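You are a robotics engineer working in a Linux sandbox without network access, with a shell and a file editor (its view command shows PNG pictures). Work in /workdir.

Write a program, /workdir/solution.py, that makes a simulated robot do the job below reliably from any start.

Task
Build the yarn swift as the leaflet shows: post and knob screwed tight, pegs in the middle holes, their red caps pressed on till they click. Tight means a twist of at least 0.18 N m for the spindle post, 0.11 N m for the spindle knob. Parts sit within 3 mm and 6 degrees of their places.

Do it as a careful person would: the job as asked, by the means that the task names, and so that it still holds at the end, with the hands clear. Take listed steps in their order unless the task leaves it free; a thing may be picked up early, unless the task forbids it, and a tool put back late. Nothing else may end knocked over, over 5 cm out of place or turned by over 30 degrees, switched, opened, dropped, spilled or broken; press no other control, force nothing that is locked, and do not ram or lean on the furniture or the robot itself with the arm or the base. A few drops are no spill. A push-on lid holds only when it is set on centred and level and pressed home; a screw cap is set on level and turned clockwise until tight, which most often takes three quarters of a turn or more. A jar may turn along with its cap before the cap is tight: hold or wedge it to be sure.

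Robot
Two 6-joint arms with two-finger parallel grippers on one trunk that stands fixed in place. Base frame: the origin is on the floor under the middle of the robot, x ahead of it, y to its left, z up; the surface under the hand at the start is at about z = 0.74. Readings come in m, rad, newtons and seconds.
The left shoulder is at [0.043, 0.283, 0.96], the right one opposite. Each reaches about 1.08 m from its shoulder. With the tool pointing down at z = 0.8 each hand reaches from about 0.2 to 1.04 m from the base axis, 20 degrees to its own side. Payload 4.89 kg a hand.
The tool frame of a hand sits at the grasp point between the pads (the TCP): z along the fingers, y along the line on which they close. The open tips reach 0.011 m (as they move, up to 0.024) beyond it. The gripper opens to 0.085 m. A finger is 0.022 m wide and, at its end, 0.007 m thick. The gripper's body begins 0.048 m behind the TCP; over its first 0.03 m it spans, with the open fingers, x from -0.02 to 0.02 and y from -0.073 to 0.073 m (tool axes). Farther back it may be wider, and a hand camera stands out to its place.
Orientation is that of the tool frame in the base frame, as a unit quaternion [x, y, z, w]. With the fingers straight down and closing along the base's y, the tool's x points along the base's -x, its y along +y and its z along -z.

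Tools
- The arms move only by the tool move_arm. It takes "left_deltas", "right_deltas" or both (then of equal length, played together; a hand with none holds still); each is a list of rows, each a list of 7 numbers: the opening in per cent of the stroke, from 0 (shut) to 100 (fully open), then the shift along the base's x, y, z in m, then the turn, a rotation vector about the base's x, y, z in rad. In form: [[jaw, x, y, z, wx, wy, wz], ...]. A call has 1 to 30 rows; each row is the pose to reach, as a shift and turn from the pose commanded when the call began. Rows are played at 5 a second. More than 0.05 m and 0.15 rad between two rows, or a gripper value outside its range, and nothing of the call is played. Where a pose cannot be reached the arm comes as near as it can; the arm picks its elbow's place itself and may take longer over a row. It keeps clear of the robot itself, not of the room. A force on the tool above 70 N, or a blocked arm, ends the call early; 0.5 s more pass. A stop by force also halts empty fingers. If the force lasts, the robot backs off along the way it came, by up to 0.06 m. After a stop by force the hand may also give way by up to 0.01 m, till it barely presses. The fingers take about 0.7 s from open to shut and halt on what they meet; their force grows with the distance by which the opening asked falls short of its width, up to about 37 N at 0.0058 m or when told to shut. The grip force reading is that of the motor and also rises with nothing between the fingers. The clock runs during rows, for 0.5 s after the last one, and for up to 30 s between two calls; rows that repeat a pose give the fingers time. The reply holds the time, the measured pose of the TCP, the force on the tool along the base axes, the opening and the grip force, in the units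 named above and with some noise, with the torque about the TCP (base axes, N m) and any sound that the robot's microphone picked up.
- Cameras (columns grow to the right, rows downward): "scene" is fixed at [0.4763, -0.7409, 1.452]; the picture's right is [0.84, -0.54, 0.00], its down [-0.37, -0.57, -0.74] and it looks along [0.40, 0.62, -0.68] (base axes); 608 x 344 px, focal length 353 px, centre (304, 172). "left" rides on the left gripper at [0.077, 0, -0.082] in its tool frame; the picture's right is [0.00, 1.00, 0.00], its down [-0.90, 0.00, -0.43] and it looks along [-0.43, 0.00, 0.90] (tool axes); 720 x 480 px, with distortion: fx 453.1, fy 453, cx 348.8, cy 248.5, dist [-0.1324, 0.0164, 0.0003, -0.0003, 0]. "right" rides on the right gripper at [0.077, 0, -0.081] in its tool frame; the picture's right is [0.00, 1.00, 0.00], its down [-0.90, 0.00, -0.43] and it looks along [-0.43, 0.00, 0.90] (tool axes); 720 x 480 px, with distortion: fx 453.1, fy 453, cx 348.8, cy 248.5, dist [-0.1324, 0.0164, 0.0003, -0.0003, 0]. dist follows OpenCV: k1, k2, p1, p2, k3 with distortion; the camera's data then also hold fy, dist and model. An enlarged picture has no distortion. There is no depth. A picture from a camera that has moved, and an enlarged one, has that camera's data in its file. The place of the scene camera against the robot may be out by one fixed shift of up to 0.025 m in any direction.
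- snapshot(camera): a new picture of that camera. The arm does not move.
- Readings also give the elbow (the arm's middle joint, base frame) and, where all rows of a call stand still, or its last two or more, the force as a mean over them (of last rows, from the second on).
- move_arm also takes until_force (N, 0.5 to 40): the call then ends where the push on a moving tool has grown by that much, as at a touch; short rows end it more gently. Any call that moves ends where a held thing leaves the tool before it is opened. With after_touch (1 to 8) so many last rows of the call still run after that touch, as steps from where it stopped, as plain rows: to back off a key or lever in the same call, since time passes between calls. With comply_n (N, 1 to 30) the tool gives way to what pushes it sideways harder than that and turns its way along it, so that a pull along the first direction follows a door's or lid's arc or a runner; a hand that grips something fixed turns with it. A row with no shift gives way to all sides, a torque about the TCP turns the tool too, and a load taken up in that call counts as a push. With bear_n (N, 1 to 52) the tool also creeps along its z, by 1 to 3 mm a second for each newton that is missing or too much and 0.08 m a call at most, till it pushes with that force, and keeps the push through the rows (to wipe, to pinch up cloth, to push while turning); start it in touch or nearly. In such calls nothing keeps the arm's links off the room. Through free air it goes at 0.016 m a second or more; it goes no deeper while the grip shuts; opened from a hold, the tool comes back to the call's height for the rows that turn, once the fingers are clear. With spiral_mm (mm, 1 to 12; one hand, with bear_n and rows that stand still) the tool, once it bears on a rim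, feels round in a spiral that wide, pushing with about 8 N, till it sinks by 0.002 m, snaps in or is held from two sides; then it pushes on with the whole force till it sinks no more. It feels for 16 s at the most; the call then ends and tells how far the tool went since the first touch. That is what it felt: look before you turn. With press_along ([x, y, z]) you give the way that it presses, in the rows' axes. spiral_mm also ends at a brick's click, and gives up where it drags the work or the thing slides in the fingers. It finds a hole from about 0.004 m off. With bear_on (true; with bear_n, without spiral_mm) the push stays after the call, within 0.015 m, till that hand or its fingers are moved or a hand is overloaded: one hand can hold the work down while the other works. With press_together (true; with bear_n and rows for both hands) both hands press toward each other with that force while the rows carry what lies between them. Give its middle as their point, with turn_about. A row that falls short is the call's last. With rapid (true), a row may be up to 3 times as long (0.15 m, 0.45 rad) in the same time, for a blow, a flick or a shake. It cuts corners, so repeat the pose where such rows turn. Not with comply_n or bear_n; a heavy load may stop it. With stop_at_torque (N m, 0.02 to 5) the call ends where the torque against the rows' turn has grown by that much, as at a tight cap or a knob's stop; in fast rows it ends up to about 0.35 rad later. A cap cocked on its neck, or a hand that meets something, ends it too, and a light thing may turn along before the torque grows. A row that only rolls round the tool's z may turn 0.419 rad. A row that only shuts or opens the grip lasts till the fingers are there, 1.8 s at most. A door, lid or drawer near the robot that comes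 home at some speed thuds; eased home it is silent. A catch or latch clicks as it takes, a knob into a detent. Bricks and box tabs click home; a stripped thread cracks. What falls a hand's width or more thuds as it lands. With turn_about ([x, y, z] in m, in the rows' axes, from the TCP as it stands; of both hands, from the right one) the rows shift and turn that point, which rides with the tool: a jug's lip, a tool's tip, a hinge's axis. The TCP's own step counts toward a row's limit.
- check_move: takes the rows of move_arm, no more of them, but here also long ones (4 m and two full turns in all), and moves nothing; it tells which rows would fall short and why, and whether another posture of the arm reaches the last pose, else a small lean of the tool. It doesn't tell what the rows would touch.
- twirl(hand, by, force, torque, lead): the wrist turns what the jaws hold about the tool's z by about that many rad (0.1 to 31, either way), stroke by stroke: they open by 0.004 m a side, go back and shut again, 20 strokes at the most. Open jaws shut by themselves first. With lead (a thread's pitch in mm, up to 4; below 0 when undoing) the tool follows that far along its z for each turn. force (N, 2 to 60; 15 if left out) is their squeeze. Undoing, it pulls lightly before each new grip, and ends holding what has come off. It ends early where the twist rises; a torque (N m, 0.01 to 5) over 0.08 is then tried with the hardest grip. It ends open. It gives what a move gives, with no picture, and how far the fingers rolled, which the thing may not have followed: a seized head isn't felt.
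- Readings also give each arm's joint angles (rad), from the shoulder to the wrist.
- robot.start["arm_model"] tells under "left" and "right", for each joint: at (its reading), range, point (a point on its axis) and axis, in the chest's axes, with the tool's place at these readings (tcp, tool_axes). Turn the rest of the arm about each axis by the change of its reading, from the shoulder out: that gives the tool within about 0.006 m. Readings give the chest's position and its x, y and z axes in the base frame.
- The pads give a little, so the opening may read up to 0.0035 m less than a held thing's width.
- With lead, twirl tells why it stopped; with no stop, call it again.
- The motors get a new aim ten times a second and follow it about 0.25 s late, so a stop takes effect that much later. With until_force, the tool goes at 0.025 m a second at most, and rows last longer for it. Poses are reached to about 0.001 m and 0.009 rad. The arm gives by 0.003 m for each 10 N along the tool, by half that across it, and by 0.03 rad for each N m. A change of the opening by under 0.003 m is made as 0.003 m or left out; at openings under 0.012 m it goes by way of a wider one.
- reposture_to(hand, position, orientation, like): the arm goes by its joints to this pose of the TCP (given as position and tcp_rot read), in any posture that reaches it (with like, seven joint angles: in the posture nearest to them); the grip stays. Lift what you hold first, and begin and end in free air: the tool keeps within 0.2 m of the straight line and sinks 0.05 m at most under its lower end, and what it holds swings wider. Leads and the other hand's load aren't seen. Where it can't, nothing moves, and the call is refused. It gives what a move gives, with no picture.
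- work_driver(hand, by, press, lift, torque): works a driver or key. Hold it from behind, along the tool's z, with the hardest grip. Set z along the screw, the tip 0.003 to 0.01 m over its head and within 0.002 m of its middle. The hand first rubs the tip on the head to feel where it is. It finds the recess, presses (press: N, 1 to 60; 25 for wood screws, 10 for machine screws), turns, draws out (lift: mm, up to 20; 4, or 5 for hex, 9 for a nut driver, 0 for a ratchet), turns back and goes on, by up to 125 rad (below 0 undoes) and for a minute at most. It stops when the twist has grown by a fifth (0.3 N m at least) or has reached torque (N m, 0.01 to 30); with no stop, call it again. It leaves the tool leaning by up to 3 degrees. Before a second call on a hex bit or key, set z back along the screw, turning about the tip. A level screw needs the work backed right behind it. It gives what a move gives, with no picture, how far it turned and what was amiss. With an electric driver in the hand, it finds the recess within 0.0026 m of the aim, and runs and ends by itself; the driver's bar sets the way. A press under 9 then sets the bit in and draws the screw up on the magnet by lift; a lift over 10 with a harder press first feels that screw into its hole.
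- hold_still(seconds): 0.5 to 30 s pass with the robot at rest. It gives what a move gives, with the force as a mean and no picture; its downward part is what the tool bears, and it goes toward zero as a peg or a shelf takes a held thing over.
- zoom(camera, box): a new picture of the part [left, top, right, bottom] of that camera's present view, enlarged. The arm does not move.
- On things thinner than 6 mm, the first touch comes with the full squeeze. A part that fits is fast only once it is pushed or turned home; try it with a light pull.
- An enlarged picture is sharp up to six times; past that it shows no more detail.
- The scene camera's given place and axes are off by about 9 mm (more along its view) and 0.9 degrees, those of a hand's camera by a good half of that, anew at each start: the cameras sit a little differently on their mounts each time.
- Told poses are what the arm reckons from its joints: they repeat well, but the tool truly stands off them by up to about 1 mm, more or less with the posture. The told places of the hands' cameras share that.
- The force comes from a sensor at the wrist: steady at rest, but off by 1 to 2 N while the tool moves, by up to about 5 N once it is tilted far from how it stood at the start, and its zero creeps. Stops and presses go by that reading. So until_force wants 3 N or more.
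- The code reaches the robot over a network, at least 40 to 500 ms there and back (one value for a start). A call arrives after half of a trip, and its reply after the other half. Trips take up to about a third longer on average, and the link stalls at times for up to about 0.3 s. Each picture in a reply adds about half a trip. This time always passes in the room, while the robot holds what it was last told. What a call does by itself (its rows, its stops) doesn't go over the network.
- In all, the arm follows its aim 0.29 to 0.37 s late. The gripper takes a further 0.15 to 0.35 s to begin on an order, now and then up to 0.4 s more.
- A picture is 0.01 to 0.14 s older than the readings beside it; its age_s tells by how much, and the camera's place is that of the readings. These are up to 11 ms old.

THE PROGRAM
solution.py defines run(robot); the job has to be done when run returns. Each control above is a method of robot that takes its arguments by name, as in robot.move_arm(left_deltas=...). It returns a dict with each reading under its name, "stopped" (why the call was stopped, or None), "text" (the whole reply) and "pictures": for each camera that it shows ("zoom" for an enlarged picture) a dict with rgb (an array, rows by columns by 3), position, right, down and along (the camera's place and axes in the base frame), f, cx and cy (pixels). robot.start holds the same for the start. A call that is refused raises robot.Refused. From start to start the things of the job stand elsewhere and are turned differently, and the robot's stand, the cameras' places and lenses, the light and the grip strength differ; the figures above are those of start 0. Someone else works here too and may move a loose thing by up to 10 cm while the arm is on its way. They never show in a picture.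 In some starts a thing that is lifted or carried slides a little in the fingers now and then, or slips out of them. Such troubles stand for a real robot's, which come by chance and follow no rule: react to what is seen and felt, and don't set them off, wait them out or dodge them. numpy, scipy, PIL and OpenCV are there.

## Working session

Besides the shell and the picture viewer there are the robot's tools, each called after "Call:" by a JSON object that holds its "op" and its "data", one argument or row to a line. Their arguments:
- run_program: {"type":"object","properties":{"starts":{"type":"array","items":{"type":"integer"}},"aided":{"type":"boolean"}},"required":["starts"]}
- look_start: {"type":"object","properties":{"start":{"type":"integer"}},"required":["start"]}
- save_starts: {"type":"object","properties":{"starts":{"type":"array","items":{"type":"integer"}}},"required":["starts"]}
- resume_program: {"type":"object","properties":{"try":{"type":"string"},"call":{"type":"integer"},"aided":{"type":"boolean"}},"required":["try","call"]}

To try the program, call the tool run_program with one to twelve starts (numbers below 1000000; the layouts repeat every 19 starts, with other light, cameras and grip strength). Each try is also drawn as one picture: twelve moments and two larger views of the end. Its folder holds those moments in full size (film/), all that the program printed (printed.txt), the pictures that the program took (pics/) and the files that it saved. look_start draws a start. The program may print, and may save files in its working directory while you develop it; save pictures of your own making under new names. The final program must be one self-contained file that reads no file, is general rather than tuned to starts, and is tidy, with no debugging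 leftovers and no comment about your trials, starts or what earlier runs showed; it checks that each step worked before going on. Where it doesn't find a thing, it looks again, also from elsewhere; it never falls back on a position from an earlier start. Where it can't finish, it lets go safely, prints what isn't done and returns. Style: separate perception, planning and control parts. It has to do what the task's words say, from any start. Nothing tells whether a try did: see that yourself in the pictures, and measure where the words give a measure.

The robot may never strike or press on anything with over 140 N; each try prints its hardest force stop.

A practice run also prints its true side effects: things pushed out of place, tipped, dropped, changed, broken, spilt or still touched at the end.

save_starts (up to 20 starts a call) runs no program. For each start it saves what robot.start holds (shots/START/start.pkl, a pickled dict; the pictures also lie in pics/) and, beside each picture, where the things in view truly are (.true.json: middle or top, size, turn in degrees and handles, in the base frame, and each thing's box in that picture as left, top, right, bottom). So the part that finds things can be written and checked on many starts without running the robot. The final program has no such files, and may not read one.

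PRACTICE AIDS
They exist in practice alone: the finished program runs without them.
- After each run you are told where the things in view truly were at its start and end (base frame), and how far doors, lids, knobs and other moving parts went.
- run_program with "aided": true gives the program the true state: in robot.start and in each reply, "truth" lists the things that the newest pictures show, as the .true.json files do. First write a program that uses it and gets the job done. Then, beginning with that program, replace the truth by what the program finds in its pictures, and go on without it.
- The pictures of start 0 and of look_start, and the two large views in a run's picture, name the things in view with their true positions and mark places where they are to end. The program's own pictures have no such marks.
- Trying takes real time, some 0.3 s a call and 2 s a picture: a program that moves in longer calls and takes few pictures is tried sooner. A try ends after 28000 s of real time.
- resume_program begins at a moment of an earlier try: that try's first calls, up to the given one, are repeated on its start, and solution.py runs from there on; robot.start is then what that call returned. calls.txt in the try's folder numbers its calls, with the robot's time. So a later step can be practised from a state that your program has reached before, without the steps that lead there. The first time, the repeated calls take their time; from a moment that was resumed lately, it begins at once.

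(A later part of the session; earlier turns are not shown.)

```bash
cd /workdir && sed -n 1,345p src/c_planning.py
```

```text
# ======================================================================================
# Planning
# ======================================================================================

TOOL_DOWN = np.diag([-1.0, 1.0, -1.0])


def tool_rotation(yaw, tilt=0.0):
    """Fingers down with the camera on the side opposite to yaw, then tilted to point toward yaw."""
    return turn(UP, yaw) @ turn((0, 1, 0), -tilt) @ TOOL_DOWN


class Arm:
    """Kinematics of one arm in its elbow-up posture.

    A posture is: heading, shoulder, elbow, the wrist's pitch and side lean, and the tool's roll.
    """
    UPPER, FOREARM, OFFSET, WRIST, TOOL = 0.425, 0.392, 0.1333, 0.0997, 0.242
    LOW = np.array([-2.0, -0.9, 0.30, -0.9, -1.15, -2.98])
    HIGH = np.array([2.0, 1.6, 2.65, 1.4, 1.15, 2.98])

    def __init__(self, side):
        self.side = side
        self.sign = 1 if side == "left" else -1
        self.shoulder = np.array([0.06, 0.42 * self.sign, 0.96])

    def bearing(self, point):
        """The heading of the arm's plane when its wrist is over a point."""
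        x, y = point[:2] - self.shoulder[:2]
        return np.arctan2(y, x) + self.sign * np.arcsin(self.OFFSET / max(np.hypot(x, y), self.OFFSET))

    def posture(self, tool, slack=0.0):
        """The posture that puts the tool at a pose, or None; slack widens the joints' limits."""
        wrist = tool[:3, 3] - self.TOOL * tool[:3, 2]
        bearing = self.bearing(wrist)
        outward, across = heading(bearing), heading(bearing + np.pi / 2)
        pitch = np.arctan2(tool[:3, 2] @ outward, -tool[2, 2])
        link = outward * np.cos(pitch) + UP * np.sin(pitch)
        reach = wrist - self.WRIST * link - self.shoulder
        far, high = reach @ outward, reach[2]
        cosine = (far ** 2 + high ** 2 - self.UPPER ** 2 - self.FOREARM ** 2) / (2 * self.UPPER * self.FOREARM)
        if abs(cosine) > 1 + 0.1 * slack:
            return None
        cosine = np.clip(cosine, -1, 1)
        elbow = np.arccos(cosine)
        shoulder = np.arctan2(far, high) - np.arctan2(self.FOREARM * np.sin(elbow), self.UPPER + self.FOREARM * cosine)
        lean = np.arcsin(np.clip(tool[:3, 2] @ across, -1, 1))
        roll = np.arctan2(link @ tool[:3, 1], -link @ tool[:3, 0])
        posture = np.array([bearing, shoulder, elbow, pitch, lean, roll])
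        return posture if ((posture > self.LOW - slack) & (posture < self.HIGH + slack)).all() else None

    def skeleton(self, posture):
        """The tool's pose, and the links as (one end, other end, radius)."""
        bearing, shoulder, elbow, pitch, lean, roll = posture
        outward, inward = heading(bearing), -self.sign * heading(bearing + np.pi / 2)
        knee = self.shoulder + self.UPPER * (outward * np.sin(shoulder) + UP * np.cos(shoulder))
        joint = knee + self.FOREARM * (outward * np.sin(shoulder + elbow) + UP * np.cos(shoulder + elbow))
        link = outward * np.cos(pitch) + UP * np.sin(pitch)
        wrist = joint + self.OFFSET * inward + self.WRIST * link
        rotation = tool_rotation(bearing, pitch) @ turn((1, 0, 0), -lean) @ turn(UP, roll)
        links = [(self.shoulder + 0.137 * inward, knee + 0.137 * inward, 0.075), (knee, joint, 0.060),
                 (joint - 0.02 * inward, joint + self.OFFSET * inward, 0.055),
                 (wrist - (self.WRIST + 0.02) * link, wrist, 0.052),
                 (wrist - 0.025 * rotation[:, 2], wrist + 0.07 * rotation[:, 2], 0.048)]
        return pose(wrist + self.TOOL * rotation[:, 2], rotation), links

    def tool(self, posture):
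        return self.skeleton(posture)[0]

    def spheres(self, posture, carried):
        """Spheres for the links and for what the tool carries, in the base frame."""
        tool, links = self.skeleton(posture)
        rows = [np.column_stack([to_world(tool, carried[:, :3]), carried[:, 3]])]
        for start, end, radius in links:
            centres = np.linspace(start, end, int(np.linalg.norm(end - start) / 0.04) + 2)
            rows.append(np.column_stack([centres, np.full(len(centres), radius)]))
        return np.vstack(rows)

    def sweep(self, start, end, step, angle):
        """Postures on the way from one to another, in steps that the tool keeps within."""
        a, middle, b = (self.tool(p) for p in (start, (start + end) / 2, end))
        length = np.linalg.norm(middle[:3, 3] - a[:3, 3]) + np.linalg.norm(b[:3, 3] - middle[:3, 3])
        change = end - start
        swing = max(np.linalg.norm([*change[3:5], change[5] - change[0]]), abs(change[5]), abs(change[0]))
        count = int(max(length / step, swing / angle)) + 1
        return np.linspace(start, end, count + 1)[1:]


@functools.lru_cache(maxsize=None)
def hand_spheres(opening):
    return np.vstack([solid.spheres() for solid in finger_solids(opening) + HAND_BODY])


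@functools.lru_cache(maxsize=None)
def part_spheres(kind):
    return np.vstack([solid.spheres() for solid in SHAPES[kind].solids])


def placed_spheres(kind, frame):
    spheres = part_spheres(kind)
    return np.column_stack([to_world(frame, spheres[:, :3]), spheres[:, 3]])


def clearance(spheres, solids, enough=0.03):
    """The least gap between spheres and solids, counted up to 'enough'."""
    least = enough
    low, high = (spheres[:, :3] - spheres[:, 3:]).min(0), (spheres[:, :3] + spheres[:, 3:]).max(0)
    for solid in solids:
        extent = abs(solid.frame[:3, :3]) @ solid.half + least
        if ((solid.frame[:3, 3] + extent > low) & (solid.frame[:3, 3] - extent < high)).all():
            least = min(least, (solid.distance(spheres[:, :3]) - spheres[:, 3]).min())
    return least


class Room:
    """What an arm has to keep clear of."""

    def __init__(self, solids, table_edge, failed=()):
        self.solids, self.table_edge, self.failed = list(solids), table_edge, failed

    def penalty(self, tool):
        """What it costs to try a pose that is much like one that has led to trouble."""
        return sum(flat_distance(tool, other) < 0.02 and np.linalg.norm(change_between(tool, other)[3:]) < 0.3
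                   for other in self.failed)

    def gap(self, arm, posture, carried):
        """The least gap to things; the table counts with a bonus, as its height is known well."""
        spheres = arm.spheres(posture, carried)
        over = spheres[spheres[:, 0] + spheres[:, 3] > self.table_edge]
        above = (over[:, 2] - over[:, 3]).min(initial=np.inf) - TABLE_Z
        return clearance(spheres, self.solids) if above > 0.5 * MM else -1.0

    def gap_along(self, arm, tools, carried):
        """The least gap over some tool poses; below zero where one is out of reach."""
        postures = [arm.posture(tool) for tool in tools]
        if any(posture is None for posture in postures) or np.ptp(postures, axis=0).max() > 1.5:
            return -1.0
        least = np.inf
        for posture in postures:
            least = min(least, self.gap(arm, posture, carried))
            if least < 0:
                break
        return least

    def open_above(self, arm, tool, carried):
        """Tell whether the tool can rise from a pose till it is above everything."""
        stops = raised(arm, arm.posture(tool), TABLE_Z + 0.23)
        return stops is not None and all(self.gap(arm, posture, carried) > 6 * MM
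                                         for a, b in zip(stops, stops[1:]) for posture in arm.sweep(a, b, 0.035, 0.2))

    def route(self, arm, start, end, carried):
        """Postures to pass through from start to end, as low as things allow, or None.

        The gap asked for is less near an end that itself lies close to something.
        """
        solids = self.solids + [box((self.table_edge, -1.0, 0.6), (1.6, 1.0, TABLE_Z))]
        ends = [(arm.tool(posture)[:3, 3], clearance(arm.spheres(posture, carried), solids))
                for posture in (start, end)]

        def free(posture, margin):
            point = arm.tool(posture)[:3, 3]
            need = min(gap - MM + 0.2 * max(np.linalg.norm(point - place) - 0.08, 0) for place, gap in ends)
            return clearance(arm.spheres(posture, carried), solids) > min(need, margin)

        hub = np.append(arm.posture(pose((0.62, 0.25 * arm.sign, 1.08), TOOL_DOWN))[:5], (start[5] + end[5]) / 2)
        heights = (0, 0.84, 0.89, 0.94, 1.0, 1.06, 1.13)
        for margin, via, height in itertools.product((12 * MM, 3 * MM), ([], [hub]), heights):
            rise, fall = raised(arm, start, height), raised(arm, end, height)
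            if rise is None or fall is None:
                continue
            stops = rise + via + fall[::-1]
            if all(free(posture, margin) for a, b in zip(stops, stops[1:]) for posture in arm.sweep(a, b, 0.015, 0.07)):
                return stops
        return None


def raised(arm, posture, height):
    """Postures that lift the tool to a height, drawing it in where the reach asks for that."""
    stops, tool = [posture], arm.tool(posture)
    while tool[2, 3] < height - MM:
        tool = shifted(tool, UP * min(0.06, height - tool[2, 3]))
        for _ in range(12):
            if arm.posture(tool, 0.03) is not None:
                break
            tool = shifted(tool, -0.01 * heading(posture[0]))
        else:
            return None
        stops.append(arm.posture(tool, 0.03))
    return stops


def arm_as_solids(arm, posture, opening):
    tool, links = arm.skeleton(posture)
    solids = [solid.placed(tool) for solid in finger_solids(opening) + HAND_BODY]
    for start, end, radius in links:
        length = np.linalg.norm(end - start)
        rotation = Rotation.align_vectors([end - start], [UP])[0].as_matrix()
        solids.append(cylinder(radius, -radius, length + radius).placed(pose(start, rotation)))
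    return solids


# --------------------------------------------------------------------------------------
# Grasps
# --------------------------------------------------------------------------------------

@dataclass
class Grasp:
    tool: np.ndarray        # the tool's pose in the frame of the held part
    width: float
    opening: float          # of the jaws while they come down
    cost: float
    tip: np.ndarray = field(default_factory=pose)       # how the part tips as leaning fingers shut on it

    def at(self, frame):
        """The tool's pose to take a part that rests at a frame."""
        return frame @ self.tip @ self.tool


# Width between the pads, height of the grip's middle, and lowest height of the finger tips.
GRIPS = {"lower base": (BASE_WIDTH, 0.012, 0.003), "upper base": (BASE_WIDTH, 0.012, 0.003),
         "lower arm": (ARM_WIDTH, 0.010, 0.002), "upper arm": (ARM_WIDTH, 0.010, 0.002),
         "post": (0.028, 0.033, 0.024), "washer": (0.028, 0.0015, -0.0015), "spacer": (0.036, 0.006, 0.0015),
         "knob": (0.030, 0.016, 0.008), "peg": (0.015, 0.048, 0.036), "cap": (0.024, 0.010, 0.001)}
TILTS = (0.0, 0.15, -0.15, 0.3, -0.3)
WIDE_TILTS = TILTS + (0.45, -0.45, 0.6, -0.6, 0.72)
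STEEP_TILTS = (0.6, 0.7, 0.8, 0.9, 1.0)
LEANS = (0.0, 0.1, -0.1, 0.2, -0.2)
BAR_OFFSETS = (0.038, -0.038, 0.055, -0.055)
RELEASE_PLAY = 9 * MM


def pinch(point, yaw, tilt, width, lowest):
    """The tool pose whose pads close on a point while their corners stay above a height."""
    rotation = tool_rotation(yaw, tilt)
    toward_corner = np.clip(0.012 * tilt, -6 * MM, 6 * MM)
    spare = point[2] - lowest - (FINGER_HALF_WIDTH - abs(toward_corner)) * abs(np.sin(tilt))
    depth = min(spare / np.cos(tilt), 0.014)
    return pose(point - rotation @ (toward_corner, 0, finger_reach(width) - depth), rotation)


def fits_hand(kind, grasp):
    solids = [solid.placed(inverse(grasp.tool)) for solid in SHAPES[kind].solids]
    return clearance(hand_spheres(round(grasp.width + RELEASE_PLAY, 3)), solids) > 3 * MM


def twins(kind, frame):
    """Poses in which a part looks the same as in the given one."""
    count = 2 if kind in BARS else 24
    return [frame @ upright(0, 0, 0, yaw) for yaw in np.arange(count) * 2 * np.pi / count]


@functools.lru_cache(maxsize=None)
def upright_grasps(kind, tilts, offsets=(0.0,), leans=(0.0,), floor=-1.0):
    """Ways to take a part that stands as it should, with the finger tips above a floor.

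    An offset puts a bar's middle toward the camera; a lean tips the bar over one of its long edges.
    """
    width, height, lowest = GRIPS[kind]
    grasps = []
    for tilt, offset, lean, play in itertools.product(tilts, offsets, leans, (0.016, RELEASE_PLAY)):
        cost = 2 * abs(tilt) + 12 * abs(offset) + 8 * abs(lean) + 0.4 * (offset < 0) + 0.3 * (play < 0.012)
        tool = pinch(np.array([offset, 0, height + 0.013 * abs(lean)]), 0, tilt, width,
                     max(lowest, floor) + 0.013 * abs(lean))
        edge = pose((0, -np.sign(lean) * width / 2, 0))
        tip = edge @ pose(rotation=turn((1, 0, 0), lean)) @ inverse(edge)
        if fits_hand(kind, Grasp(tool, width, width + play, cost)):
            grasps += [Grasp(twin @ tool, width, width + play, cost, twin @ tip @ inverse(twin))
                       for twin in twins(kind, np.eye(4))]
    return grasps


def toppled_grasps(part):
    """Ways to take a turned part that does not stand, such that the wrist can turn it further up."""
    width, height, _ = GRIPS[part.kind]
    point = to_world(part.frame, (0, 0, {"post": 0.024}.get(part.kind, height)))
    toward_foot = np.arctan2(-part.frame[1, 2], -part.frame[0, 2])
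    yaws = np.arange(12) * np.pi / 6 if part.frame[2, 2] < -0.98 else [toward_foot]
    grasps = []
    for yaw, tilt, flip, play in itertools.product(yaws, STEEP_TILTS, (1, -1), (0.02, RELEASE_PLAY)):
        tool = pinch(point, yaw + (0 if flip > 0 else np.pi), flip * tilt, width, TABLE_Z + 2 * MM)
        grasps.append(Grasp(inverse(part.frame) @ tool, width, width + play, 0.5 * (play < 0.012)))
    return [grasp for grasp in grasps if fits_hand(part.kind, grasp)]


def stands(part):
    return part.frame[2, 2] > 0.95


def table_floor(part):
    """The table's height under an upright part, with a little to spare."""
    return round(max(TABLE_Z - part.frame[2, 3] + 0.8 * MM, -5 * MM), 4)


def grasps_to_seat(part):
    """Grasps that are exact enough to put a part into the swift with."""
    if not stands(part):
        return toppled_grasps(part) if part.kind == "peg" else []
    if part.kind == "lower base":
        return grasps_to_table(part)
    if part.kind in BARS:
        return upright_grasps(part.kind, TILTS, BAR_OFFSETS)
    return upright_grasps(part.kind, TILTS[:1] if part.kind in TWISTS else TILTS, floor=table_floor(part))


def grasps_to_table(part):
    if not stands(part):
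        return toppled_grasps(part)
    if part.kind in BARS:
        return upright_grasps(part.kind, WIDE_TILTS, (0.0,) + BAR_OFFSETS, LEANS)
    return upright_grasps(part.kind, WIDE_TILTS, floor=table_floor(part))


def grasps_to_drag(part):
    end = BARS[part.kind][0] / 2 - 0.015
    return upright_grasps(part.kind, (0.0, 0.3, -0.3, 0.6, -0.6), tuple(end * np.array([0.5, 0.75, 1, -0.5, -0.75, -1])),
                          LEANS + (0.3, -0.3))


# --------------------------------------------------------------------------------------
# Picking and placing
# --------------------------------------------------------------------------------------

HOVER = 0.055
LEAST_GAP = 2.5 * MM


def posture_cost(arm, tool):
    """How awkward a pose is for an arm; infinite where it is out of reach."""
    posture = arm.posture(tool)
    if posture is None:
        return np.inf
    _, _, elbow, _, lean, roll = np.abs(posture)
    return 0.15 * roll + 0.3 * lean + 1.5 * max(0, 0.75 - elbow) + max(0, roll - 2.6)


def hover_over(arm, tool, height):
    """The pose from which the tool comes down, drawn in a little where the reach asks for that."""
    hover = shifted(tool, UP * height)
    for _ in range(3):
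        if arm.posture(hover) is None:
            hover = shifted(hover, -4 * MM * heading(arm.bearing(tool[:3, 3])))
    return hover
```

```bash
cd /workdir && sed -n 345,690p src/c_planning.py
```

```text
def viewpoint(arm, point, distance, aside=0.0, tilt=0.0, twist=np.eye(3)):
    """A pose from which the hand's camera sees a point, as upright as the arm's reach allows; or None."""
    for slant in np.arange(0, 0.8, 0.1):
        rotation = tool_rotation(arm.bearing(point), slant + tilt) @ twist
        tool = pose(point - rotation @ (0.02, aside, distance), rotation)
        if posture_cost(arm, tool) < 0.6:
            return tool
    return None


def line_between(start, end, step, angle=0.08):
    """Poses on the straight way from one to another, with both ends."""
    change = change_between(start, end)
    count = int(max(np.linalg.norm(change[:3]) / step, np.linalg.norm(change[3:]) / angle)) + 1
    return [changed(start, change * share) for share in np.linspace(0, 1, count + 1)]


def path_cost(arm, room, tools, opening):
    gap = room.gap_along(arm, tools, hand_spheres(round(opening, 3)))
    return 60 * max(0.0, 0.015 - gap) if gap > LEAST_GAP else np.inf


def descent_cost(arm, room, tool, opening, height, load=np.empty((0, 4))):
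    """The cost of coming down to a pose and of leaving it; load gives spheres in the tool frame."""
    hover = hover_over(arm, tool, height)
    cost = path_cost(arm, room, line_between(tool, hover, 0.02), opening)
    carried = np.vstack([hand_spheres(round(opening, 3)), load])
    return cost if cost < np.inf and room.open_above(arm, hover, carried) else np.inf


def picks(arms, room, part, grasps, lifted=True):
    """The ways to take a part that are in reach and free, as cost, arm and grasp, the easiest first."""
    tools = [(grasp, grasp.at(part.frame)) for grasp in grasps]
    options = [(posture_cost(arm, tool) + grasp.cost + room.penalty(tool), arm, grasp, tool)
               for arm in arms for grasp, tool in tools]
    for cost, arm, grasp, tool in sorted(options, key=lambda option: option[0]):
        if cost == np.inf:
            return
        load = placed_spheres(part.kind, inverse(grasp.tool)) if lifted else np.empty((0, 4))
        cost += descent_cost(arm, room, tool, grasp.opening, HOVER, load)
        if cost < np.inf:
            yield cost, arm, grasp


def best_goal(arm, room, grasp, goals, rise):
    """The cost and pose of the best of the goals for a part in this grasp; goals come with costs of their own."""
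    options = [(posture_cost(arm, goal @ grasp.tool) + cost, goal) for goal, cost in goals]
    best = (np.inf, None)
    for cost, goal in sorted(options, key=lambda option: option[0])[:16]:
        if cost >= best[0] - 0.1:
            break
        cost += descent_cost(arm, room, goal @ grasp.tool, grasp.width + RELEASE_PLAY, rise)
        best = min(best, (cost, goal), key=lambda option: option[0])
    return best


@dataclass
class Move:
    """One part goes to a goal: into a seat, or without one to another place on the table."""
    part: Part
    arm: Arm
    grasp: Grasp
    goal: np.ndarray
    cost: float
    seat: Seat = None
    drag: list = None       # the part's poses on its way, where it is not lifted


def cheapest(moves):
    return min((move for move in moves if move is not None and move.cost < np.inf),
               key=lambda move: move.cost, default=None)


def plan_move(options, room, part, goals, rise, seat=None):
    """The best move that joins one of the ways to take a part with one of the goals, or None."""
    best, since = None, 0
    for cost, arm, grasp in options:
        if best is None or cost < best.cost - 0.2:
            placing, goal = best_goal(arm, room, grasp, goals, rise)
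            best = cheapest([best, Move(part, arm, grasp, goal, cost + placing, seat)])
        since += best is not None
        if since > 40:
            break
    return best


# --------------------------------------------------------------------------------------
# Choosing the next move
# --------------------------------------------------------------------------------------

WALLS = [box((0.2, -1.0, 0.5), (1.6, -0.82, 2.0)), box((1.38, -1.0, 0.5), (1.6, 1.0, 2.0))]


def stretch(arm, point):
    """How far a point lies beyond the arm's easy reach with the fingers down."""
    return max(0.0, np.linalg.norm(point[:2] - arm.shoulder[:2]) - 0.86)


def seat_spheres(seats, site):
    return np.vstack([placed_spheres(seat.kind, site @ seat.place) for seat in seats])


class Planner:
    """Decides from the scene what to move next, with which arm and to where."""

    def __init__(self, scene, arms):
        self.scene, self.arms = scene, arms
        self.failed = []        # the tool's poses in grasps that have led to trouble

    def room(self, without=(), more=()):
        return Room(self.scene.solids(without) + WALLS + list(more), self.scene.table_edge, self.failed)

    def seat_for(self, part):
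        return next(seat for seat in self.scene.seats if seat.kind == part.kind and seat.part is None)

    def built_before(self, seat, rotor):
        """The solids of all that has yet to be built before a seat has its turn, for a pose of the swift's arms."""
        earlier = self.scene.seats[:self.scene.seats.index(seat)]
        return [solid for other in earlier if other.part is None
                for solid in Part(other.kind, (rotor if other.turns else self.scene.base) @ other.place).solids()]

    def choose_site(self):
        """The pose of the swift: in easy reach, clear of what is fixed, with few parts in the way."""
        scene = self.scene
        bars = [seat for seat in scene.seats if seat.kind in BARS]
        movable = [part for part in scene.in_state("loose") if part.kind not in ("washer", "peg")]
        fixed = scene.solids(movable)
        peg_arm = min(self.arms, key=lambda arm: np.linalg.norm(arm.shoulder - scene.one("rack").frame[:3, 3]))
        best = (np.inf, None)
        for x, y, yaw in itertools.product(np.arange(0.11, 0.2, 0.015) + scene.table_edge, np.arange(-0.12, 0.11, 0.02),
                                           np.radians([30, 45, 60, 120, 135, 150])):
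            site = upright(x, y, yaw=yaw)
            foot = seat_spheres(bars[:2], site)
            cost = 12 * sum(stretch(arm, site[:3, 3]) for arm in self.arms)
            cost += 12 * max(stretch(peg_arm, hole) for hole in to_world(site, HOLE_PLACES))
            if cost < best[0] and foot[:, 0].min() > scene.table_edge + 0.01:
                cost += 40 * (0.07 - clearance(seat_spheres(bars, site), fixed, 0.07))
                cost += 0.25 * sum(clearance(foot, part.solids()) < 0.025
                                   for part in movable if part.kind != "lower base")
                best = min(best, (cost, site), key=lambda option: option[0])
        return best[1]

    def to_seat(self, part, seat, options=None, room=None):
        """The best way to put a part into a seat, or None; options are the ways to take it."""
        room = room or self.room([part])
        options = options or picks(self.arms, room, part, grasps_to_seat(part))
        place = shifted(self.scene.place_of(seat), UP * (4.5 * MM if part.kind == "washer" else 0))
        return plan_move(options, room, part, [(twin, 0.0) for twin in twins(part.kind, place)], seat.entry + 0.02, seat)

    def handy_at(self, part, frame):
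        """Tell whether a part could go from this pose into its seat when its turn comes."""
        seat, there = self.seat_for(part), Part(part.kind, frame)
        room = self.room([part], self.built_before(seat, self.scene.rotor))
        if not stands(there):
            return any(picks(self.arms, room, there, grasps_to_table(there)))
        return any(self.to_seat(there, seat, [option], room)
                   for option in itertools.islice(picks(self.arms, room, there, grasps_to_seat(there)), 40))

    def keep_off(self, part):
        """What a part that is put by has to keep away from: the other things and the swift's ground."""
        site = self.scene.base
        ground = [box((-ARM_LENGTH / 2, -BASE_WIDTH / 2, 0), (ARM_LENGTH / 2, BASE_WIDTH / 2, 0.1))
                  .placed(site @ upright(0, 0, 0, yaw)) for yaw in (0, np.pi / 2)]
        return self.scene.solids([part]) + ground

    def free_spots(self, part, poses_at):
        """Poses to put a part by in, with their costs, the best first; poses_at gives those for an x and y."""
        solids, edge = self.keep_off(part), self.scene.table_edge
        spots = []
        for x, y in itertools.product(np.arange(edge + 0.04, 0.96, 0.03), np.arange(-0.66, 0.7, 0.03)):
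            reach = min(stretch(arm, np.array([x, y])) for arm in self.arms)
            for frame in poses_at(x, y) if reach < 0.02 else []:
                spheres = placed_spheres(part.kind, frame)
                margin = spheres[:, 0].min() - edge
                gap = clearance(spheres, solids, 0.06) if margin > 0.015 else 0
                if gap > 0.02:
                    distance = np.linalg.norm((x, y) - part.frame[:2, 3])
                    spots.append((frame, 2 * distance + 30 * reach + 25 * (0.06 - gap) + 8 * max(0, 0.07 - margin)))
        return sorted(spots, key=lambda spot: spot[1])

    def put_by(self, part, options=None):
        """The best way to lift a part to a handier place, or None; one that is upside down is laid on its side."""
        def standing(x, y):
            return [upright(x, y, yaw=yaw) for yaw in (np.arange(6) * np.pi / 6 if part.kind in BARS else [0.0])]

        def on_its_side(x, y):
            return [lying(part.kind, x, y, yaw) for yaw in np.arange(8) * np.pi / 4]

        room = self.room([part])
        options = options or list(itertools.islice(picks(self.arms, room, part, grasps_to_table(part)), 60))
        if not options:
            return None
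        if part.kind == "peg":
            spots = [(hole, 0.0) for hole in rack_seats(self.scene.one("rack").frame) if not self.scene.occupied(hole)]
        else:
            spots = self.free_spots(part, on_its_side if part.frame[2, 2] < -0.5 else standing)
        handy = (spot for spot in spots[:150] if self.handy_at(part, spot[0]))
        while some := list(itertools.islice(handy, 6)):
            goals = [(twin, cost) for frame, cost in some for twin in twins(part.kind, frame)]
            if move := plan_move(options, room, part, goals, HOVER):
                return move
        return None

    def put_back(self, arm, part, grasp):
        """A way to get a held part out of the hand: to where it came from, or to some free place; or None."""
        options, goals = [(0.0, arm, grasp)], [(twin, 0.0) for twin in twins(part.kind, part.origin)]
        return plan_move(options, self.room(), part, goals, HOVER) or self.put_by(part, options)

    def drag(self, part):
        """The shortest way to pull a bar over the table to a handier place, or None."""
        room, solids = self.room([part]), self.keep_off(part)
        options = list(itertools.islice(picks(self.arms, room, part, grasps_to_drag(part), lifted=False), 12))
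        least = min(0.008, clearance(placed_spheres(part.kind, part.frame), room.solids) - MM)
        shifts = itertools.product((0.04, 0.07, 0.11, 0.16, 0.22), (0, 0.25, -0.25, 0.5, -0.5), np.arange(12) * np.pi / 6)
        for length, yaw, direction in sorted(shifts, key=lambda shift: shift[0] + 0.15 * abs(shift[1])) if options else []:
            goal = shifted(part.frame @ upright(0, 0, 0, yaw), length * heading(direction))
            way, spheres = line_between(part.frame, goal, 0.015, 0.06), placed_spheres(part.kind, goal)
            if (spheres[:, 0].min() < self.scene.table_edge - 0.02 or clearance(spheres, solids) < 0.025
                    or any(clearance(placed_spheres(part.kind, frame), room.solids) < least for frame in way)
                    or not self.handy_at(part, goal)):
                continue
            for cost, arm, grasp in options:
                tools = drag_tools(grasp, way)
                if (path_cost(arm, room, tools, grasp.width)
                        + descent_cost(arm, room, tools[-1], grasp.width + RELEASE_PLAY, HOVER) < np.inf):
                    return Move(part, arm, grasp, goal, cost, drag=way)
        return None

    def shift(self, part):
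        return self.put_by(part) or (self.drag(part) if part.kind in BARS and stands(part) else None)

    def arms_at(self, rotor):
        """The solids of all that turns on the spindle, for a pose of the swift's arms."""
        return [solid for seat in self.scene.built(True) for solid in Part(seat.kind, rotor @ seat.place).solids()]

    def spin(self, angle):
        """A way to nudge the swift's arms round with open fingers astride one of them, or None."""
        seats = self.scene.built(True)
        parts = [seat.part for seat in seats]
        rotors = turns_of(self.scene.rotor, 0, angle)
        around = self.scene.solids(self.scene.in_state("built"))
        if any(clearance(seat_spheres(seats, rotor), around) < 5 * MM for rotor in rotors[1:]):
            return None
        after = self.room(parts, self.arms_at(rotors[-1]))
        for radius, seat in itertools.product((0.185, 0.075), seats[:2]):
            grasps = upright_grasps(seat.kind, TILTS, (radius, -radius))
            for cost, arm, grasp in picks(self.arms, self.room([seat.part]), seat.part, grasps, lifted=False):
                beyond = angle + np.sign(angle) * (grasp.opening - grasp.width) / 2 / (radius + FINGER_HALF_WIDTH)
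                way = [rotor @ seat.place for rotor in turns_of(self.scene.rotor, 0, beyond) + rotors[-1:]]
                tools = drag_tools(grasp, way)
                if (path_cost(arm, self.room(parts), tools, grasp.opening)
                        + descent_cost(arm, after, tools[-1], grasp.opening, HOVER) < np.inf):
                    return Move(seat.part, arm, grasp, way[-1], cost, seat, way)
        return None

    def align_arms(self, allowed):
        """The move that turns the swift's arms back over its foot, or None."""
        askew = wrap(yaw_of(self.scene.rotor) - yaw_of(self.scene.base), np.pi)
        return self.spin(np.clip(-askew, -0.8, 0.8)) if abs(askew) > allowed else None

    def covered(self, part, rotor):
        """Tell whether the swift would keep the hands from a part when its turn comes, with its arms at a pose."""
        coming = self.built_before(self.seat_for(part), rotor)
        room = self.room([part] + [seat.part for seat in self.scene.built(True)], coming + self.arms_at(rotor))
        return not any(picks(self.arms, room, part, grasps_to_table(part)))

    def free_up(self, part):
        """A move that makes a part handier: of the part itself, or else of what hems it in."""
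        if move := self.shift(part):
            return move
        for angle in (0.4, -0.4, 0.75, -0.75) if self.scene.built(True) else ():
            if not self.covered(part, self.scene.rotor @ upright(0, 0, 0, angle)) and (move := self.spin(angle)):
                return move
        spheres = placed_spheres(part.kind, part.frame)
        gaps = [(clearance(spheres, other.solids(), 0.1), other) for other in self.scene.in_state("loose")
                if other is not part and other.kind not in ("peg", "washer")]
        for gap, other in sorted(gaps, key=lambda pair: pair[0]):
            if gap < 0.1 and (move := self.shift(other)):
                return move
        raise Trouble(f"there is no way to take the {part.kind}")

    def clear_ground(self, seat):
        """A move that has to come before a seat is filled, or None.

        The foot needs its ground, the arms must not cover what is still needed, and they have to
        stand over the foot so that it bears the push on the caps.
        """
        scene = self.scene
        loose = [part for part in scene.in_state("loose") if part.kind != seat.kind or part.kind not in BARS]
        if seat in scene.seats[:2]:
            foot = seat_spheres([other for other in scene.seats[:2] if other.part is None], scene.base)
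            for part in loose:
                if clearance(foot, part.solids()) < 0.02:
                    return self.free_up(part)
        askew = wrap(yaw_of(scene.rotor) - yaw_of(scene.base), np.pi)
        if seat.kind == "lower arm" or abs(askew) > 0.2:
            for part in loose:
                if part.kind not in BARS and self.covered(part, scene.base) and (move := self.shift(part)):
                    return move
        if seat.kind not in ("peg", "cap"):
            return None
        return self.align_arms(0.2 if any(other.kind == "peg" for other in scene.built(True)) else 0.045)

    def fastening(self, seat):
        """The move that screws down or presses home what already sits in a seat."""
        room = self.room([seat.part])
        for cost, arm, grasp in picks(self.arms, room, seat.part, grasps_to_seat(seat.part), lifted=False):
            return Move(seat.part, arm, grasp, seat.part.frame, cost, seat)
        raise Trouble(f"there is no way to get at the {seat.kind}")

    def next_move(self):
        """The move that takes the job on, or None when it is done."""
        seats = self.scene.open_seats()
        if not seats:
            return self.align_arms(0.075)
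        for seat in seats:
            if seat.part is not None:
                return self.fastening(seat)
        parts = [part for part in self.scene.all_of(seats[0].kind) if part.state == "loose"]
        if not parts:
            raise Trouble(f"a {seats[0].kind} is missing")
        return (self.clear_ground(seats[0]) or cheapest(self.to_seat(part, seat) for part in parts for seat in seats)
                or self.free_up(parts[0]))


def turns_of(frame, start, end):
    """A frame turned about its own z from one angle to another, in small steps."""
    return [frame @ upright(0, 0, 0, yaw) for yaw in np.linspace(start, end, int(abs(end - start) / 0.04) + 2)]


def drag_tools(grasp, way):
    """The tool's poses that take a bar along a way over the table; a lean is given up bit by bit."""
    tip = change_between(np.eye(4), grasp.tip)
    return [frame @ changed(np.eye(4), tip * share) @ grasp.tool for frame, share in zip(way, np.linspace(1, 0, len(way)))]
```

```bash
cd /workdir && cat src/d_control.py; cat exp/note.py exp/go.py build.sh
```

```text
# ======================================================================================
# Control
# ======================================================================================

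ROLL_RANGE = 2.8
THREAD_PITCH = 1 * MM
SQUEEZE = 8 * MM


class Hand:
    """One arm with its gripper and camera."""

    def __init__(self, robot, side):
        self.robot, self.side, self.arm = robot, side, Arm(side)
        self.mount = np.zeros(6)
        self.load, self.grasp = None, None
        self.sounds = ""
        self.in_free_air = True
        self.read(robot.start)
        self.opening = min(self.width, JAW_STROKE)
        self.forget_aim()
        self.first_picture, self.first_tool = robot.start["pictures"][side], self.tool

    # Readings

    def read(self, reply):
        self.tool = pose(reply[self.side + "_position"], Rotation.from_quat(reply[self.side + "_tcp_rot"]).as_matrix())
        self.force = np.array(reply[self.side + "_contact_force"])
        self.torque = np.array(reply[self.side + "_wrist_torque"])
        self.width = reply[self.side + "_width"]
        self.sounds += reply.get("heard") or ""
        if self.load is not None:
            self.load.frame = self.tool @ inverse(self.grasp.tool)

    def forget_aim(self):
        """Rows count from the commanded pose; where a call has moved that, take the measured one."""
        self.aim, self.aim_readings = self.tool.copy(), 1

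    def refine_aim(self):
        """After a move through free air the measured pose tells a little more of the commanded one."""
        self.aim_readings = min(self.aim_readings + 1, 10)
        error = change_between(self.aim, self.tool)
        far_off = np.linalg.norm(error[:3]) > 3 * MM or np.linalg.norm(error[3:]) > 0.03
        self.aim = changed(self.aim, error / (1 if far_off else self.aim_readings))

    @property
    def posture(self):
        posture = self.arm.posture(self.tool, 0.6)
        if posture is None:
            raise Trouble(f"the {self.side} arm is in an unknown posture")
        return posture

    @property
    def pads(self):
        """The point between the pads, near their tips."""
        return to_world(self.tool, (0, 0, finger_reach(self.width) - 0.01))

    def carried(self):
        """Spheres for the gripper and its load, in the tool frame."""
        spheres = [hand_spheres(round(self.width, 3))]
        if self.load is not None:
            spheres.append(placed_spheres(self.load.kind, inverse(self.grasp.tool)))
        return np.vstack(spheres)

    # Pictures

    def view_of(self, picture):
        return View(picture, self.mount, [solid.placed(self.tool) for solid in finger_solids(self.width)])

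    def snapshot(self):
        return self.view_of(self.robot.snapshot(camera=self.side)["pictures"][self.side])

    def close_up(self, point, radius):
        """An enlarged picture of a ball about a point."""
        lens = View(self.first_picture, self.mount)
        local = to_world(self.first_tool, to_local(self.tool, point))
        half = np.clip(radius * lens.pixels_per_metre(local), lens.size[1] / 12, lens.size[1] / 2 - 1)
        half = half * lens.size / lens.size[1]
        middle = np.clip(lens.project(local), half, lens.size - half)
        corners = np.rint(np.concatenate([middle - half, middle + half])).astype(int).tolist()
        return self.view_of(self.robot.zoom(camera=self.side, box=corners)["pictures"]["zoom"])

    def views_of(self, part):
        """Close pictures of a part; a long one is taken end by end."""
        solids = SHAPES[part.kind].solids
        heights = [solid.frame[2, 3] + side * solid.half[2] for solid in solids for side in (-1, 1)]
        low, high = min(heights), max(heights)
        if high - low > 0.06:
            return [self.close_up(to_world(part.frame, (0, 0, z)), 0.028) for z in (low + 0.015, high - 0.01)]
        views = [self.close_up(to_world(part.frame, (0, 0, (low + high) / 2)), 0.033)]
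        return views + [self.snapshot()] if part.kind in BARS else views

    # Moves

    def play(self, tools, **options):
        """Move through tool poses in one call; tell why it stopped early, if it did."""
        jaw = float(np.clip(100 * self.opening / JAW_STROKE, 0, 100))
        rows = [[jaw, *change_between(self.aim, tool).tolist()] for tool in tools]
        try:
            reply = self.robot.move_arm(**{self.side + "_deltas": rows}, **options)
        except self.robot.Refused as refusal:
            raise Trouble(f"a move was refused: {refusal}") from refusal
        self.read(reply)
        if reply["stopped"] and "on the row's line" in reply["stopped"]:
            line = tools[-1][:3, 3] - self.aim[:3, 3]
            self.aim = shifted(self.aim, line * ((self.tool[:3, 3] - self.aim[:3, 3]) @ line) / (line @ line + 1e-12))
        elif reply["stopped"] or "bear_n" in options:
            self.forget_aim()
        else:
            self.aim = tools[-1].copy()
        if self.load is not None and self.width < self.grasp.width - 5 * MM:
            part, self.load = self.load, None
            part.state = "lost"
            raise Trouble(f"the {part.kind} left the {self.side} hand")
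        return reply["stopped"]

    def follow(self, stops):
        """Go through postures in free air, starting and ending gently."""
        self.in_free_air = True
        step, angle = (0.02, 0.08) if self.load is not None else (0.036, 0.125)
        way = stops[:1] + [posture for a, b in zip(stops, stops[1:]) for posture in self.arm.sweep(a, b, step, angle)]
        way = [(way[0] + way[1]) / 2, *way[1:-1], (way[-2] + way[-1]) / 2, way[-1], way[-1]]
        for first in range(0, len(way), 20):
            if stopped := self.play([self.arm.tool(posture) for posture in way[first:first + 20]]):
                raise Trouble(f"the {self.side} arm was stopped: {stopped}")
        self.refine_aim()

    def slide(self, goal, step=0.012, **options):
        """Go to a pose in a straight line; tell why the move stopped early, if it did."""
        self.in_free_air = False
        step = max(step, np.linalg.norm(goal[:3, 3] - self.aim[:3, 3]) / 28)
        return self.play(line_between(self.aim, goal, step)[1:] + [goal], **options)

    def rise(self, height=HOVER, step=0.012):
        """Go up by a height, or by as much of it as the arm reaches."""
        tools = [hover_over(self.arm, self.aim, height * share) for share in (1, 0.75, 0.5, 0.25)]
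        self.slide(next((tool for tool in tools if self.arm.posture(tool, 0.1) is not None), self.aim), step)

    def back_off(self):
        """Leave the work straight upward."""
        if not self.in_free_air:
            self.rise(step=3 * MM)
            self.in_free_air = True

    def lower(self, goal, start, end):
        """Bring the load down from one height over a pose to another, or till it touches; tell the height reached."""
        self.slide(shifted(goal @ self.grasp.tool, UP * start))
        self.slide(shifted(goal @ self.grasp.tool, UP * end), 2 * MM, until_force=4)
        note(" lowered", (self.load.frame - goal)[:3, 3] * 1000, self.force, self.torque)
        return self.load.frame[2, 3] - goal[2, 3]

    def feel_for_hole(self, goal):
        """Circle with a light push till the load sinks; tell its height over a pose."""
        self.play([self.aim] * 5, bear_n=8, spiral_mm=3)
        note(" SPIRAL", (self.load.frame - goal)[:3, 3] * 1000, self.force, self.torque)
        return self.load.frame[2, 3] - goal[2, 3]

    def press_till_snap(self, most):
        """Push down step by step, till a snap is heard or the force is too high or grows no more; tell if it snapped."""
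        idle, force = self.force[2], 0.0
        while "snap" not in self.sounds and force < most and self.aim[2, 3] > self.tool[2, 3] - 0.03:
            self.slide(shifted(self.aim, -UP * 2 * MM))
            before, force = force, self.force[2] - idle
            note(" press", self.tool[2, 3] * 1000, force)
            if force < before + 0.8 and (before > 8 or self.tool[2, 3] < TABLE_Z + 0.17):
                break
        return "snap" in self.sounds

    # The grip

    def set_jaws(self, opening):
        self.opening = opening
        self.play([self.aim] * 2)

    def grip(self, width):
        """Shut the fingers hard; tell whether they found this width."""
        self.set_jaws(width - SQUEEZE)
        return -4 * MM < self.width - width < 2 * MM

    def take_on(self, part, grasp):
        """Count a gripped part as the load; the pads have drawn it to their middle and set it square."""
        pads = to_local(self.tool, self.pads)
        change = inverse(self.tool) @ grasp.at(part.frame)
        rotation = turn((0, 1, 0), np.arctan2(change[0, 2], change[2, 2]))
        between_pads = pose(to_world(change, pads) * (1, 0, 1) - rotation @ pads, rotation)
        self.load, self.grasp = part, grasp
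        part.origin, part.state = part.frame, "held"
        self.hold_at(self.tool @ between_pads @ inverse(grasp.tool))

    def hold_at(self, frame):
        self.load.frame, self.grasp = frame, replace(self.grasp, tool=inverse(frame) @ self.tool)

    def let_go(self, frame):
        """Leave the load at a pose and open the fingers."""
        part, self.load = self.load, None
        part.settle(frame)
        self.set_jaws(self.grasp.width + RELEASE_PLAY)

    # Screwing

    def roll_to(self, roll, step, **options):
        """Turn about the tool's own axis; tell why the turn stopped early, if it did."""
        angle = roll - self.posture[5]
        angles = np.linspace(0, angle, min(int(abs(angle) / step) + 2, 30))[1:]
        return self.play([self.aim @ upright(0, 0, 0, a) for a in (*angles, angle)], **options)

    def regrip(self, point, roll):
        """Open, turn the wrist to a roll and shut again with the tool at a point; tell the idle wrist's twist."""
        self.set_jaws(self.grasp.width + 0.01)
        self.slide(shifted(self.aim, UP * 8 * MM))
        self.forget_aim()
        self.roll_to(roll, 0.4)
        self.refine_aim()
        self.slide(pose(point, self.aim[:3, :3]))
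        idle = self.torque[2]
        if not self.grip(self.grasp.width):
            raise Trouble("what is being screwed has left the fingers")
        return idle

    def tighten(self, twist, idle):
        """Push down and turn on in small steps until a twist is felt twice; tell the second greatest one."""
        felt = [0.0, 0.0]
        self.slide(shifted(self.aim, -UP * 6 * MM), 2 * MM)
        while len(felt) < 22 and sorted(felt)[-2] < twist and max(felt) < 1.4 * twist:
            self.play([self.aim @ upright(0, 0, 0, 0.04)] * 3)
            felt.append(self.torque[2] - idle)
            note(" tighten", self.posture[5], felt[-1], self.force, self.tool[2, 3] * 1000)
        self.slide(shifted(self.aim, UP * 5 * MM), 2 * MM)
        return max(sorted(felt)[-2], max(felt) / 1.4)

    def screw(self, run, twist):
        """Screw down what the fingers hold, by about a run, until it resists with more than a twist.

        The push during each stroke pins the work to the table.
        """
        start, travel = self.tool[:3, 3], 0.0
        while travel < run + 3 * MM:
            roll = self.posture[5]
            resists = self.roll_to(ROLL_RANGE, 0.2, bear_n=8, stop_at_torque=0.08)
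            travel += (self.posture[5] - roll) / (2 * np.pi) * THREAD_PITCH
            note(" stroke", bool(resists), travel * 1000, (self.tool[:3, 3] - start) * 1000, self.force, self.torque)
            if resists:
                if self.tighten(1.4 * twist, self.regrip(start - UP * travel, -1.0)) > 1.2 * twist:
                    return
                travel += 0.13 * THREAD_PITCH
            self.regrip(start - UP * travel, -ROLL_RANGE)
        raise Trouble("the thread does not come tight")

import pickle, base64, traceback, time, zlib
np.set_printoptions(suppress=True,precision=2,linewidth=200)
class Spy:
    calls=0; t=0
    def __init__(self,robot): self._r=robot; self.start=robot.start; self.Refused=robot.Refused
    def __getattr__(self,name):
        f=getattr(self._r,name)
        def g(**k):
            r=f(**k); Spy.calls+=1; Spy.t=r.get('time_s',Spy.t)
            if r.get('heard'): note('  HEARD',r['heard'])
            if r.get('stopped') and not ({'until_force','bear_n'}&set(k)): note('  STOPPED',r['stopped'])
            return r
        return g
def note(*a):
    with open('log.txt','a') as f: print(Spy.calls,*[round(float(x),3) if isinstance(x,(float,np.floating)) else x for x in a],file=f)
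def save_state(w):
    c=w.scene
    st=dict(calls=Spy.calls,parts=[(p.frame,p.state,p.origin) for p in c.parts],seats=[None if s.part is None else c.parts.index(s.part) for s in c.seats],fast=[s.fast for s in c.seats],
      leaf=None if c.leaflet is None else (c.leaflet.frame,c.leaflet.half),
      plain={k:v for k,v in vars(c).items() if isinstance(v,(np.ndarray,float,int,bool,str,type(None)))},
      hands={s:dict(mount=h.mount,aim=h.aim,opening=h.opening,aim_readings=h.aim_readings,first_tool=h.first_tool,
         first_picture={k:(v if k!='rgb' else np.zeros_like(v)) for k,v in h.first_picture.items()},
         load=None if h.load is None else c.parts.index(h.load),grasp=None if h.grasp is None else dict(vars(h.grasp))) for s,h in w.hands.items()})
    open(f'state_{Spy.calls}.z','wb').write(zlib.compress(pickle.dumps(st))); note('STATE',round(Spy.t))
def load_state(robot,blob):
    st=pickle.loads(zlib.decompress(base64.b64decode(blob))); robot.start.setdefault('pictures',{})
    for s in st['hands']: robot.start['pictures'][s]=st['hands'][s]['first_picture']
    w=Builder(robot); c=w.scene; Spy.calls=st['calls']; vars(c).update(st['plain'])
    for p,(f,s,o) in zip(c.parts,st['parts']): p.frame,p.state,p.origin=f,s,o
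    for s,i in zip(c.seats,st['seats']): s.part=None if i is None else c.parts[i]
    for s,f in zip(c.seats,st.get('fast',[i is not None for i in st['seats']])): s.fast=f
    c.leaflet=None if st['leaf'] is None else Solid(*st['leaf'])
    for s,d in st['hands'].items():
        h=w.hands[s]; vars(h).update(d); h.load=None if d['load'] is None else c.parts[d['load']]; h.grasp=None if d['grasp'] is None else Grasp(**d['grasp'])
    return w
def begin(robot):
    robot=Spy(robot)
    if 'BLOBS' in globals(): return load_state(robot,BLOBS[min(BLOBS,key=lambda t:abs(t-robot.start['time_s']))])
    if 'BLOB' in globals(): return load_state(robot,BLOB)
    w=Builder(robot); w.first_look(); w.scene.move_swift(*[w.planner.choose_site()]*2); note('site',w.scene.base[:2,3],yaw_of(w.scene.base)); save_state(w); return w
MOST_TROUBLES=7
def run(robot):
    try:
        w=begin(robot)
        try: w.build(); note('BUILT'); print('BUILT')
        except Trouble as e: note('GAVE UP',e)
        w.stand_clear()
    except Exception: note('CRASH',traceback.format_exc()); print(traceback.format_exc()[-600:])
#!/bin/bash
# build.sh [extra file]: concatenates src into solution.py; with an extra file, appends it (experiments)
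cd /workdir; cat src/[a-e]_*.py $@ > solution.py; python3 -c "import ast;ast.parse(open('/workdir/solution.py').read())"
```

```bash
cd /workdir && ls runs 2>/dev/null | tail -20; ls; cat dev/ed.py dev/lg.sh dev/at.py dev/st.py; cat dev/dbg.py | head -60; grep -h REST runs/04[456]*/log.txt 2>/dev/null
```

```text
030_start4
031_start3
032_start3
033_start3
034_start3
035_start1
036_start2
037_start1
037_start2
037_start3
037_start4
038_start2
039_start2
040_start2
041_start2
042_start2
043_start3
044_start3
045_start2
046_start1
build.sh
dev
exp
pics
res.sh
resm.sh
runs
shots
solution.py
src
src_v1
src_v2
src_v3
start0
tools.py
def edit(p,pairs):
    p='/workdir/'+p; s=open(p).read()
    for a,b in pairs:
        if isinstance(a,tuple):
            assert s.count(a[0])==1,(p,a[0],s.count(a[0]))
            i=s.index(a[0]); j=s.index(a[1],i+1) if a[1] else len(s); s=s[:i]+b+s[j:]
        else:
            assert s.count(a)==1,(p,a,s.count(a)); s=s.replace(a,b)
    open(p,'w').write(s)
#!/bin/bash
# lg.sh RUN FROM TO : log lines between two calls
awk -v a=$2 -v b=$3 '$1>=a && $1<=b' /workdir/runs/$1/log.txt | grep -v "${4:-check\|  firm\|slid?}" | cut -c1-150
# at.py RUN FROM TO [scale]: pictures taken between two calls -> /tmp/a.png
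import sys,glob; sys.path[:0]=['/workdir']
from tools import *
def pics(run,a,b):
    calls=[l.split() for l in open(f'/workdir/runs/{run}/calls.txt') if l[0].isdigit()]
    shots=[int(c[0]) for c in calls if c[3] in('zoom','snapshot')]
    f=[x for x in sorted(glob.glob(f'/workdir/runs/{run}/pics/*.png'),key=lambda x:int(x.split('/')[-1].split('_')[0])) if not x.split('/')[-1].startswith('000')]
    shots=shots[len(shots)-len(f):]
    return [(c,x) for c,x in zip(shots,f) if a<=c<=b]
if __name__=='__main__':
    out=[]
    for spec in sys.argv[1].split(','):
        run,a,b=spec.split(':'); out+=pics(run,int(a),int(b))
    print([c for c,x in out]); sc=float(sys.argv[2]) if len(sys.argv)>2 else .5
    montage([x for c,x in out],min(len(out),int(2/sc)),'/tmp/a.png',sc)
# offline: load a saved state with a stub robot
exec(open('/workdir/dev/dbg.py').read())
exec(open('/workdir/exp/note.py').read())
def note(*a): print(*a)
class Stub:
    Refused=Exception
    def __init__(s):
        s.start=pickle.load(open('/workdir/shots/0/start.pkl','rb'))
def state(run,call):
    return load_state(Stub(),base64.b64encode(open(f'/workdir/runs/{run}/state_{call}.z','rb').read()))
import sys,glob,pickle,os; sys.path[:0]=['/workdir','/workdir/dev']
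from tools import load_pic,montage
for _f in sorted(glob.glob('/workdir/src/[a-e]_*.py')): exec(compile(open(_f).read(),_f,'exec'))
np.set_printoptions(suppress=True,precision=2,linewidth=200)
def overlay(v,members,frame,obs=(),col=(0,0,255),im=None):
    im=v.rgb.copy() if im is None else im
    _,px,n=visible_edges(v,members,frame,obs)
    for p in px: cv2.circle(im,(int(round(p[0]*16)),int(round(p[1]*16))),20,col,-1,cv2.LINE_AA,4)
    return im
411  REST peg 0.819 [-0.23 -0.15 -0.18]
434  REST peg 0.218 [-0.3  -0.23  0.11]
458  REST peg 0.673 [0.03 0.23 0.42]
483  REST peg 0.647 [-0.52 -0.21 -0.03]
503  REST cap 1.844 [ 0.03 -0.15  0.42]
538  REST cap 1.616 [-0.2   0.05  0.88]
576  REST cap 1.133 [ 0.06 -0.15  0.09]
627  REST cap 1.976 [-0.09 -0.1   0.52]
451  REST peg 0.898 [-0.26  0.    0.23]
475  REST peg 0.664 [-0.02 -0.13  0.07]
499  REST peg 1.264 [-0.31 -0.27  0.24]
523  REST peg 0.428 [-0.33 -0.27 -0.06]
544  REST cap 1.469 [-0.06  0.04  0.07]
577  REST cap 1.678 [-0.13 -0.11  0.35]
615  REST cap 1.148 [-0.11  0.05  0.65]
513  REST peg 0.983 [-0.67  0.29  0.53]
537  REST peg 0.24 [-0.18 -0.05  0.36]
560  REST peg 0.342 [0.04 0.33 0.04]
584  REST peg 0.844 [-0.1  -0.13  0.67]
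605  REST cap 1.42 [-0.49  1.57 -0.59]
639  REST cap 1.384 [-0.18 -0.47  0.21]
673  REST cap 0.631 [-0.52  0.23  0.78]
727  REST cap 1.356 [ 0.66 -0.04  0.37]
```

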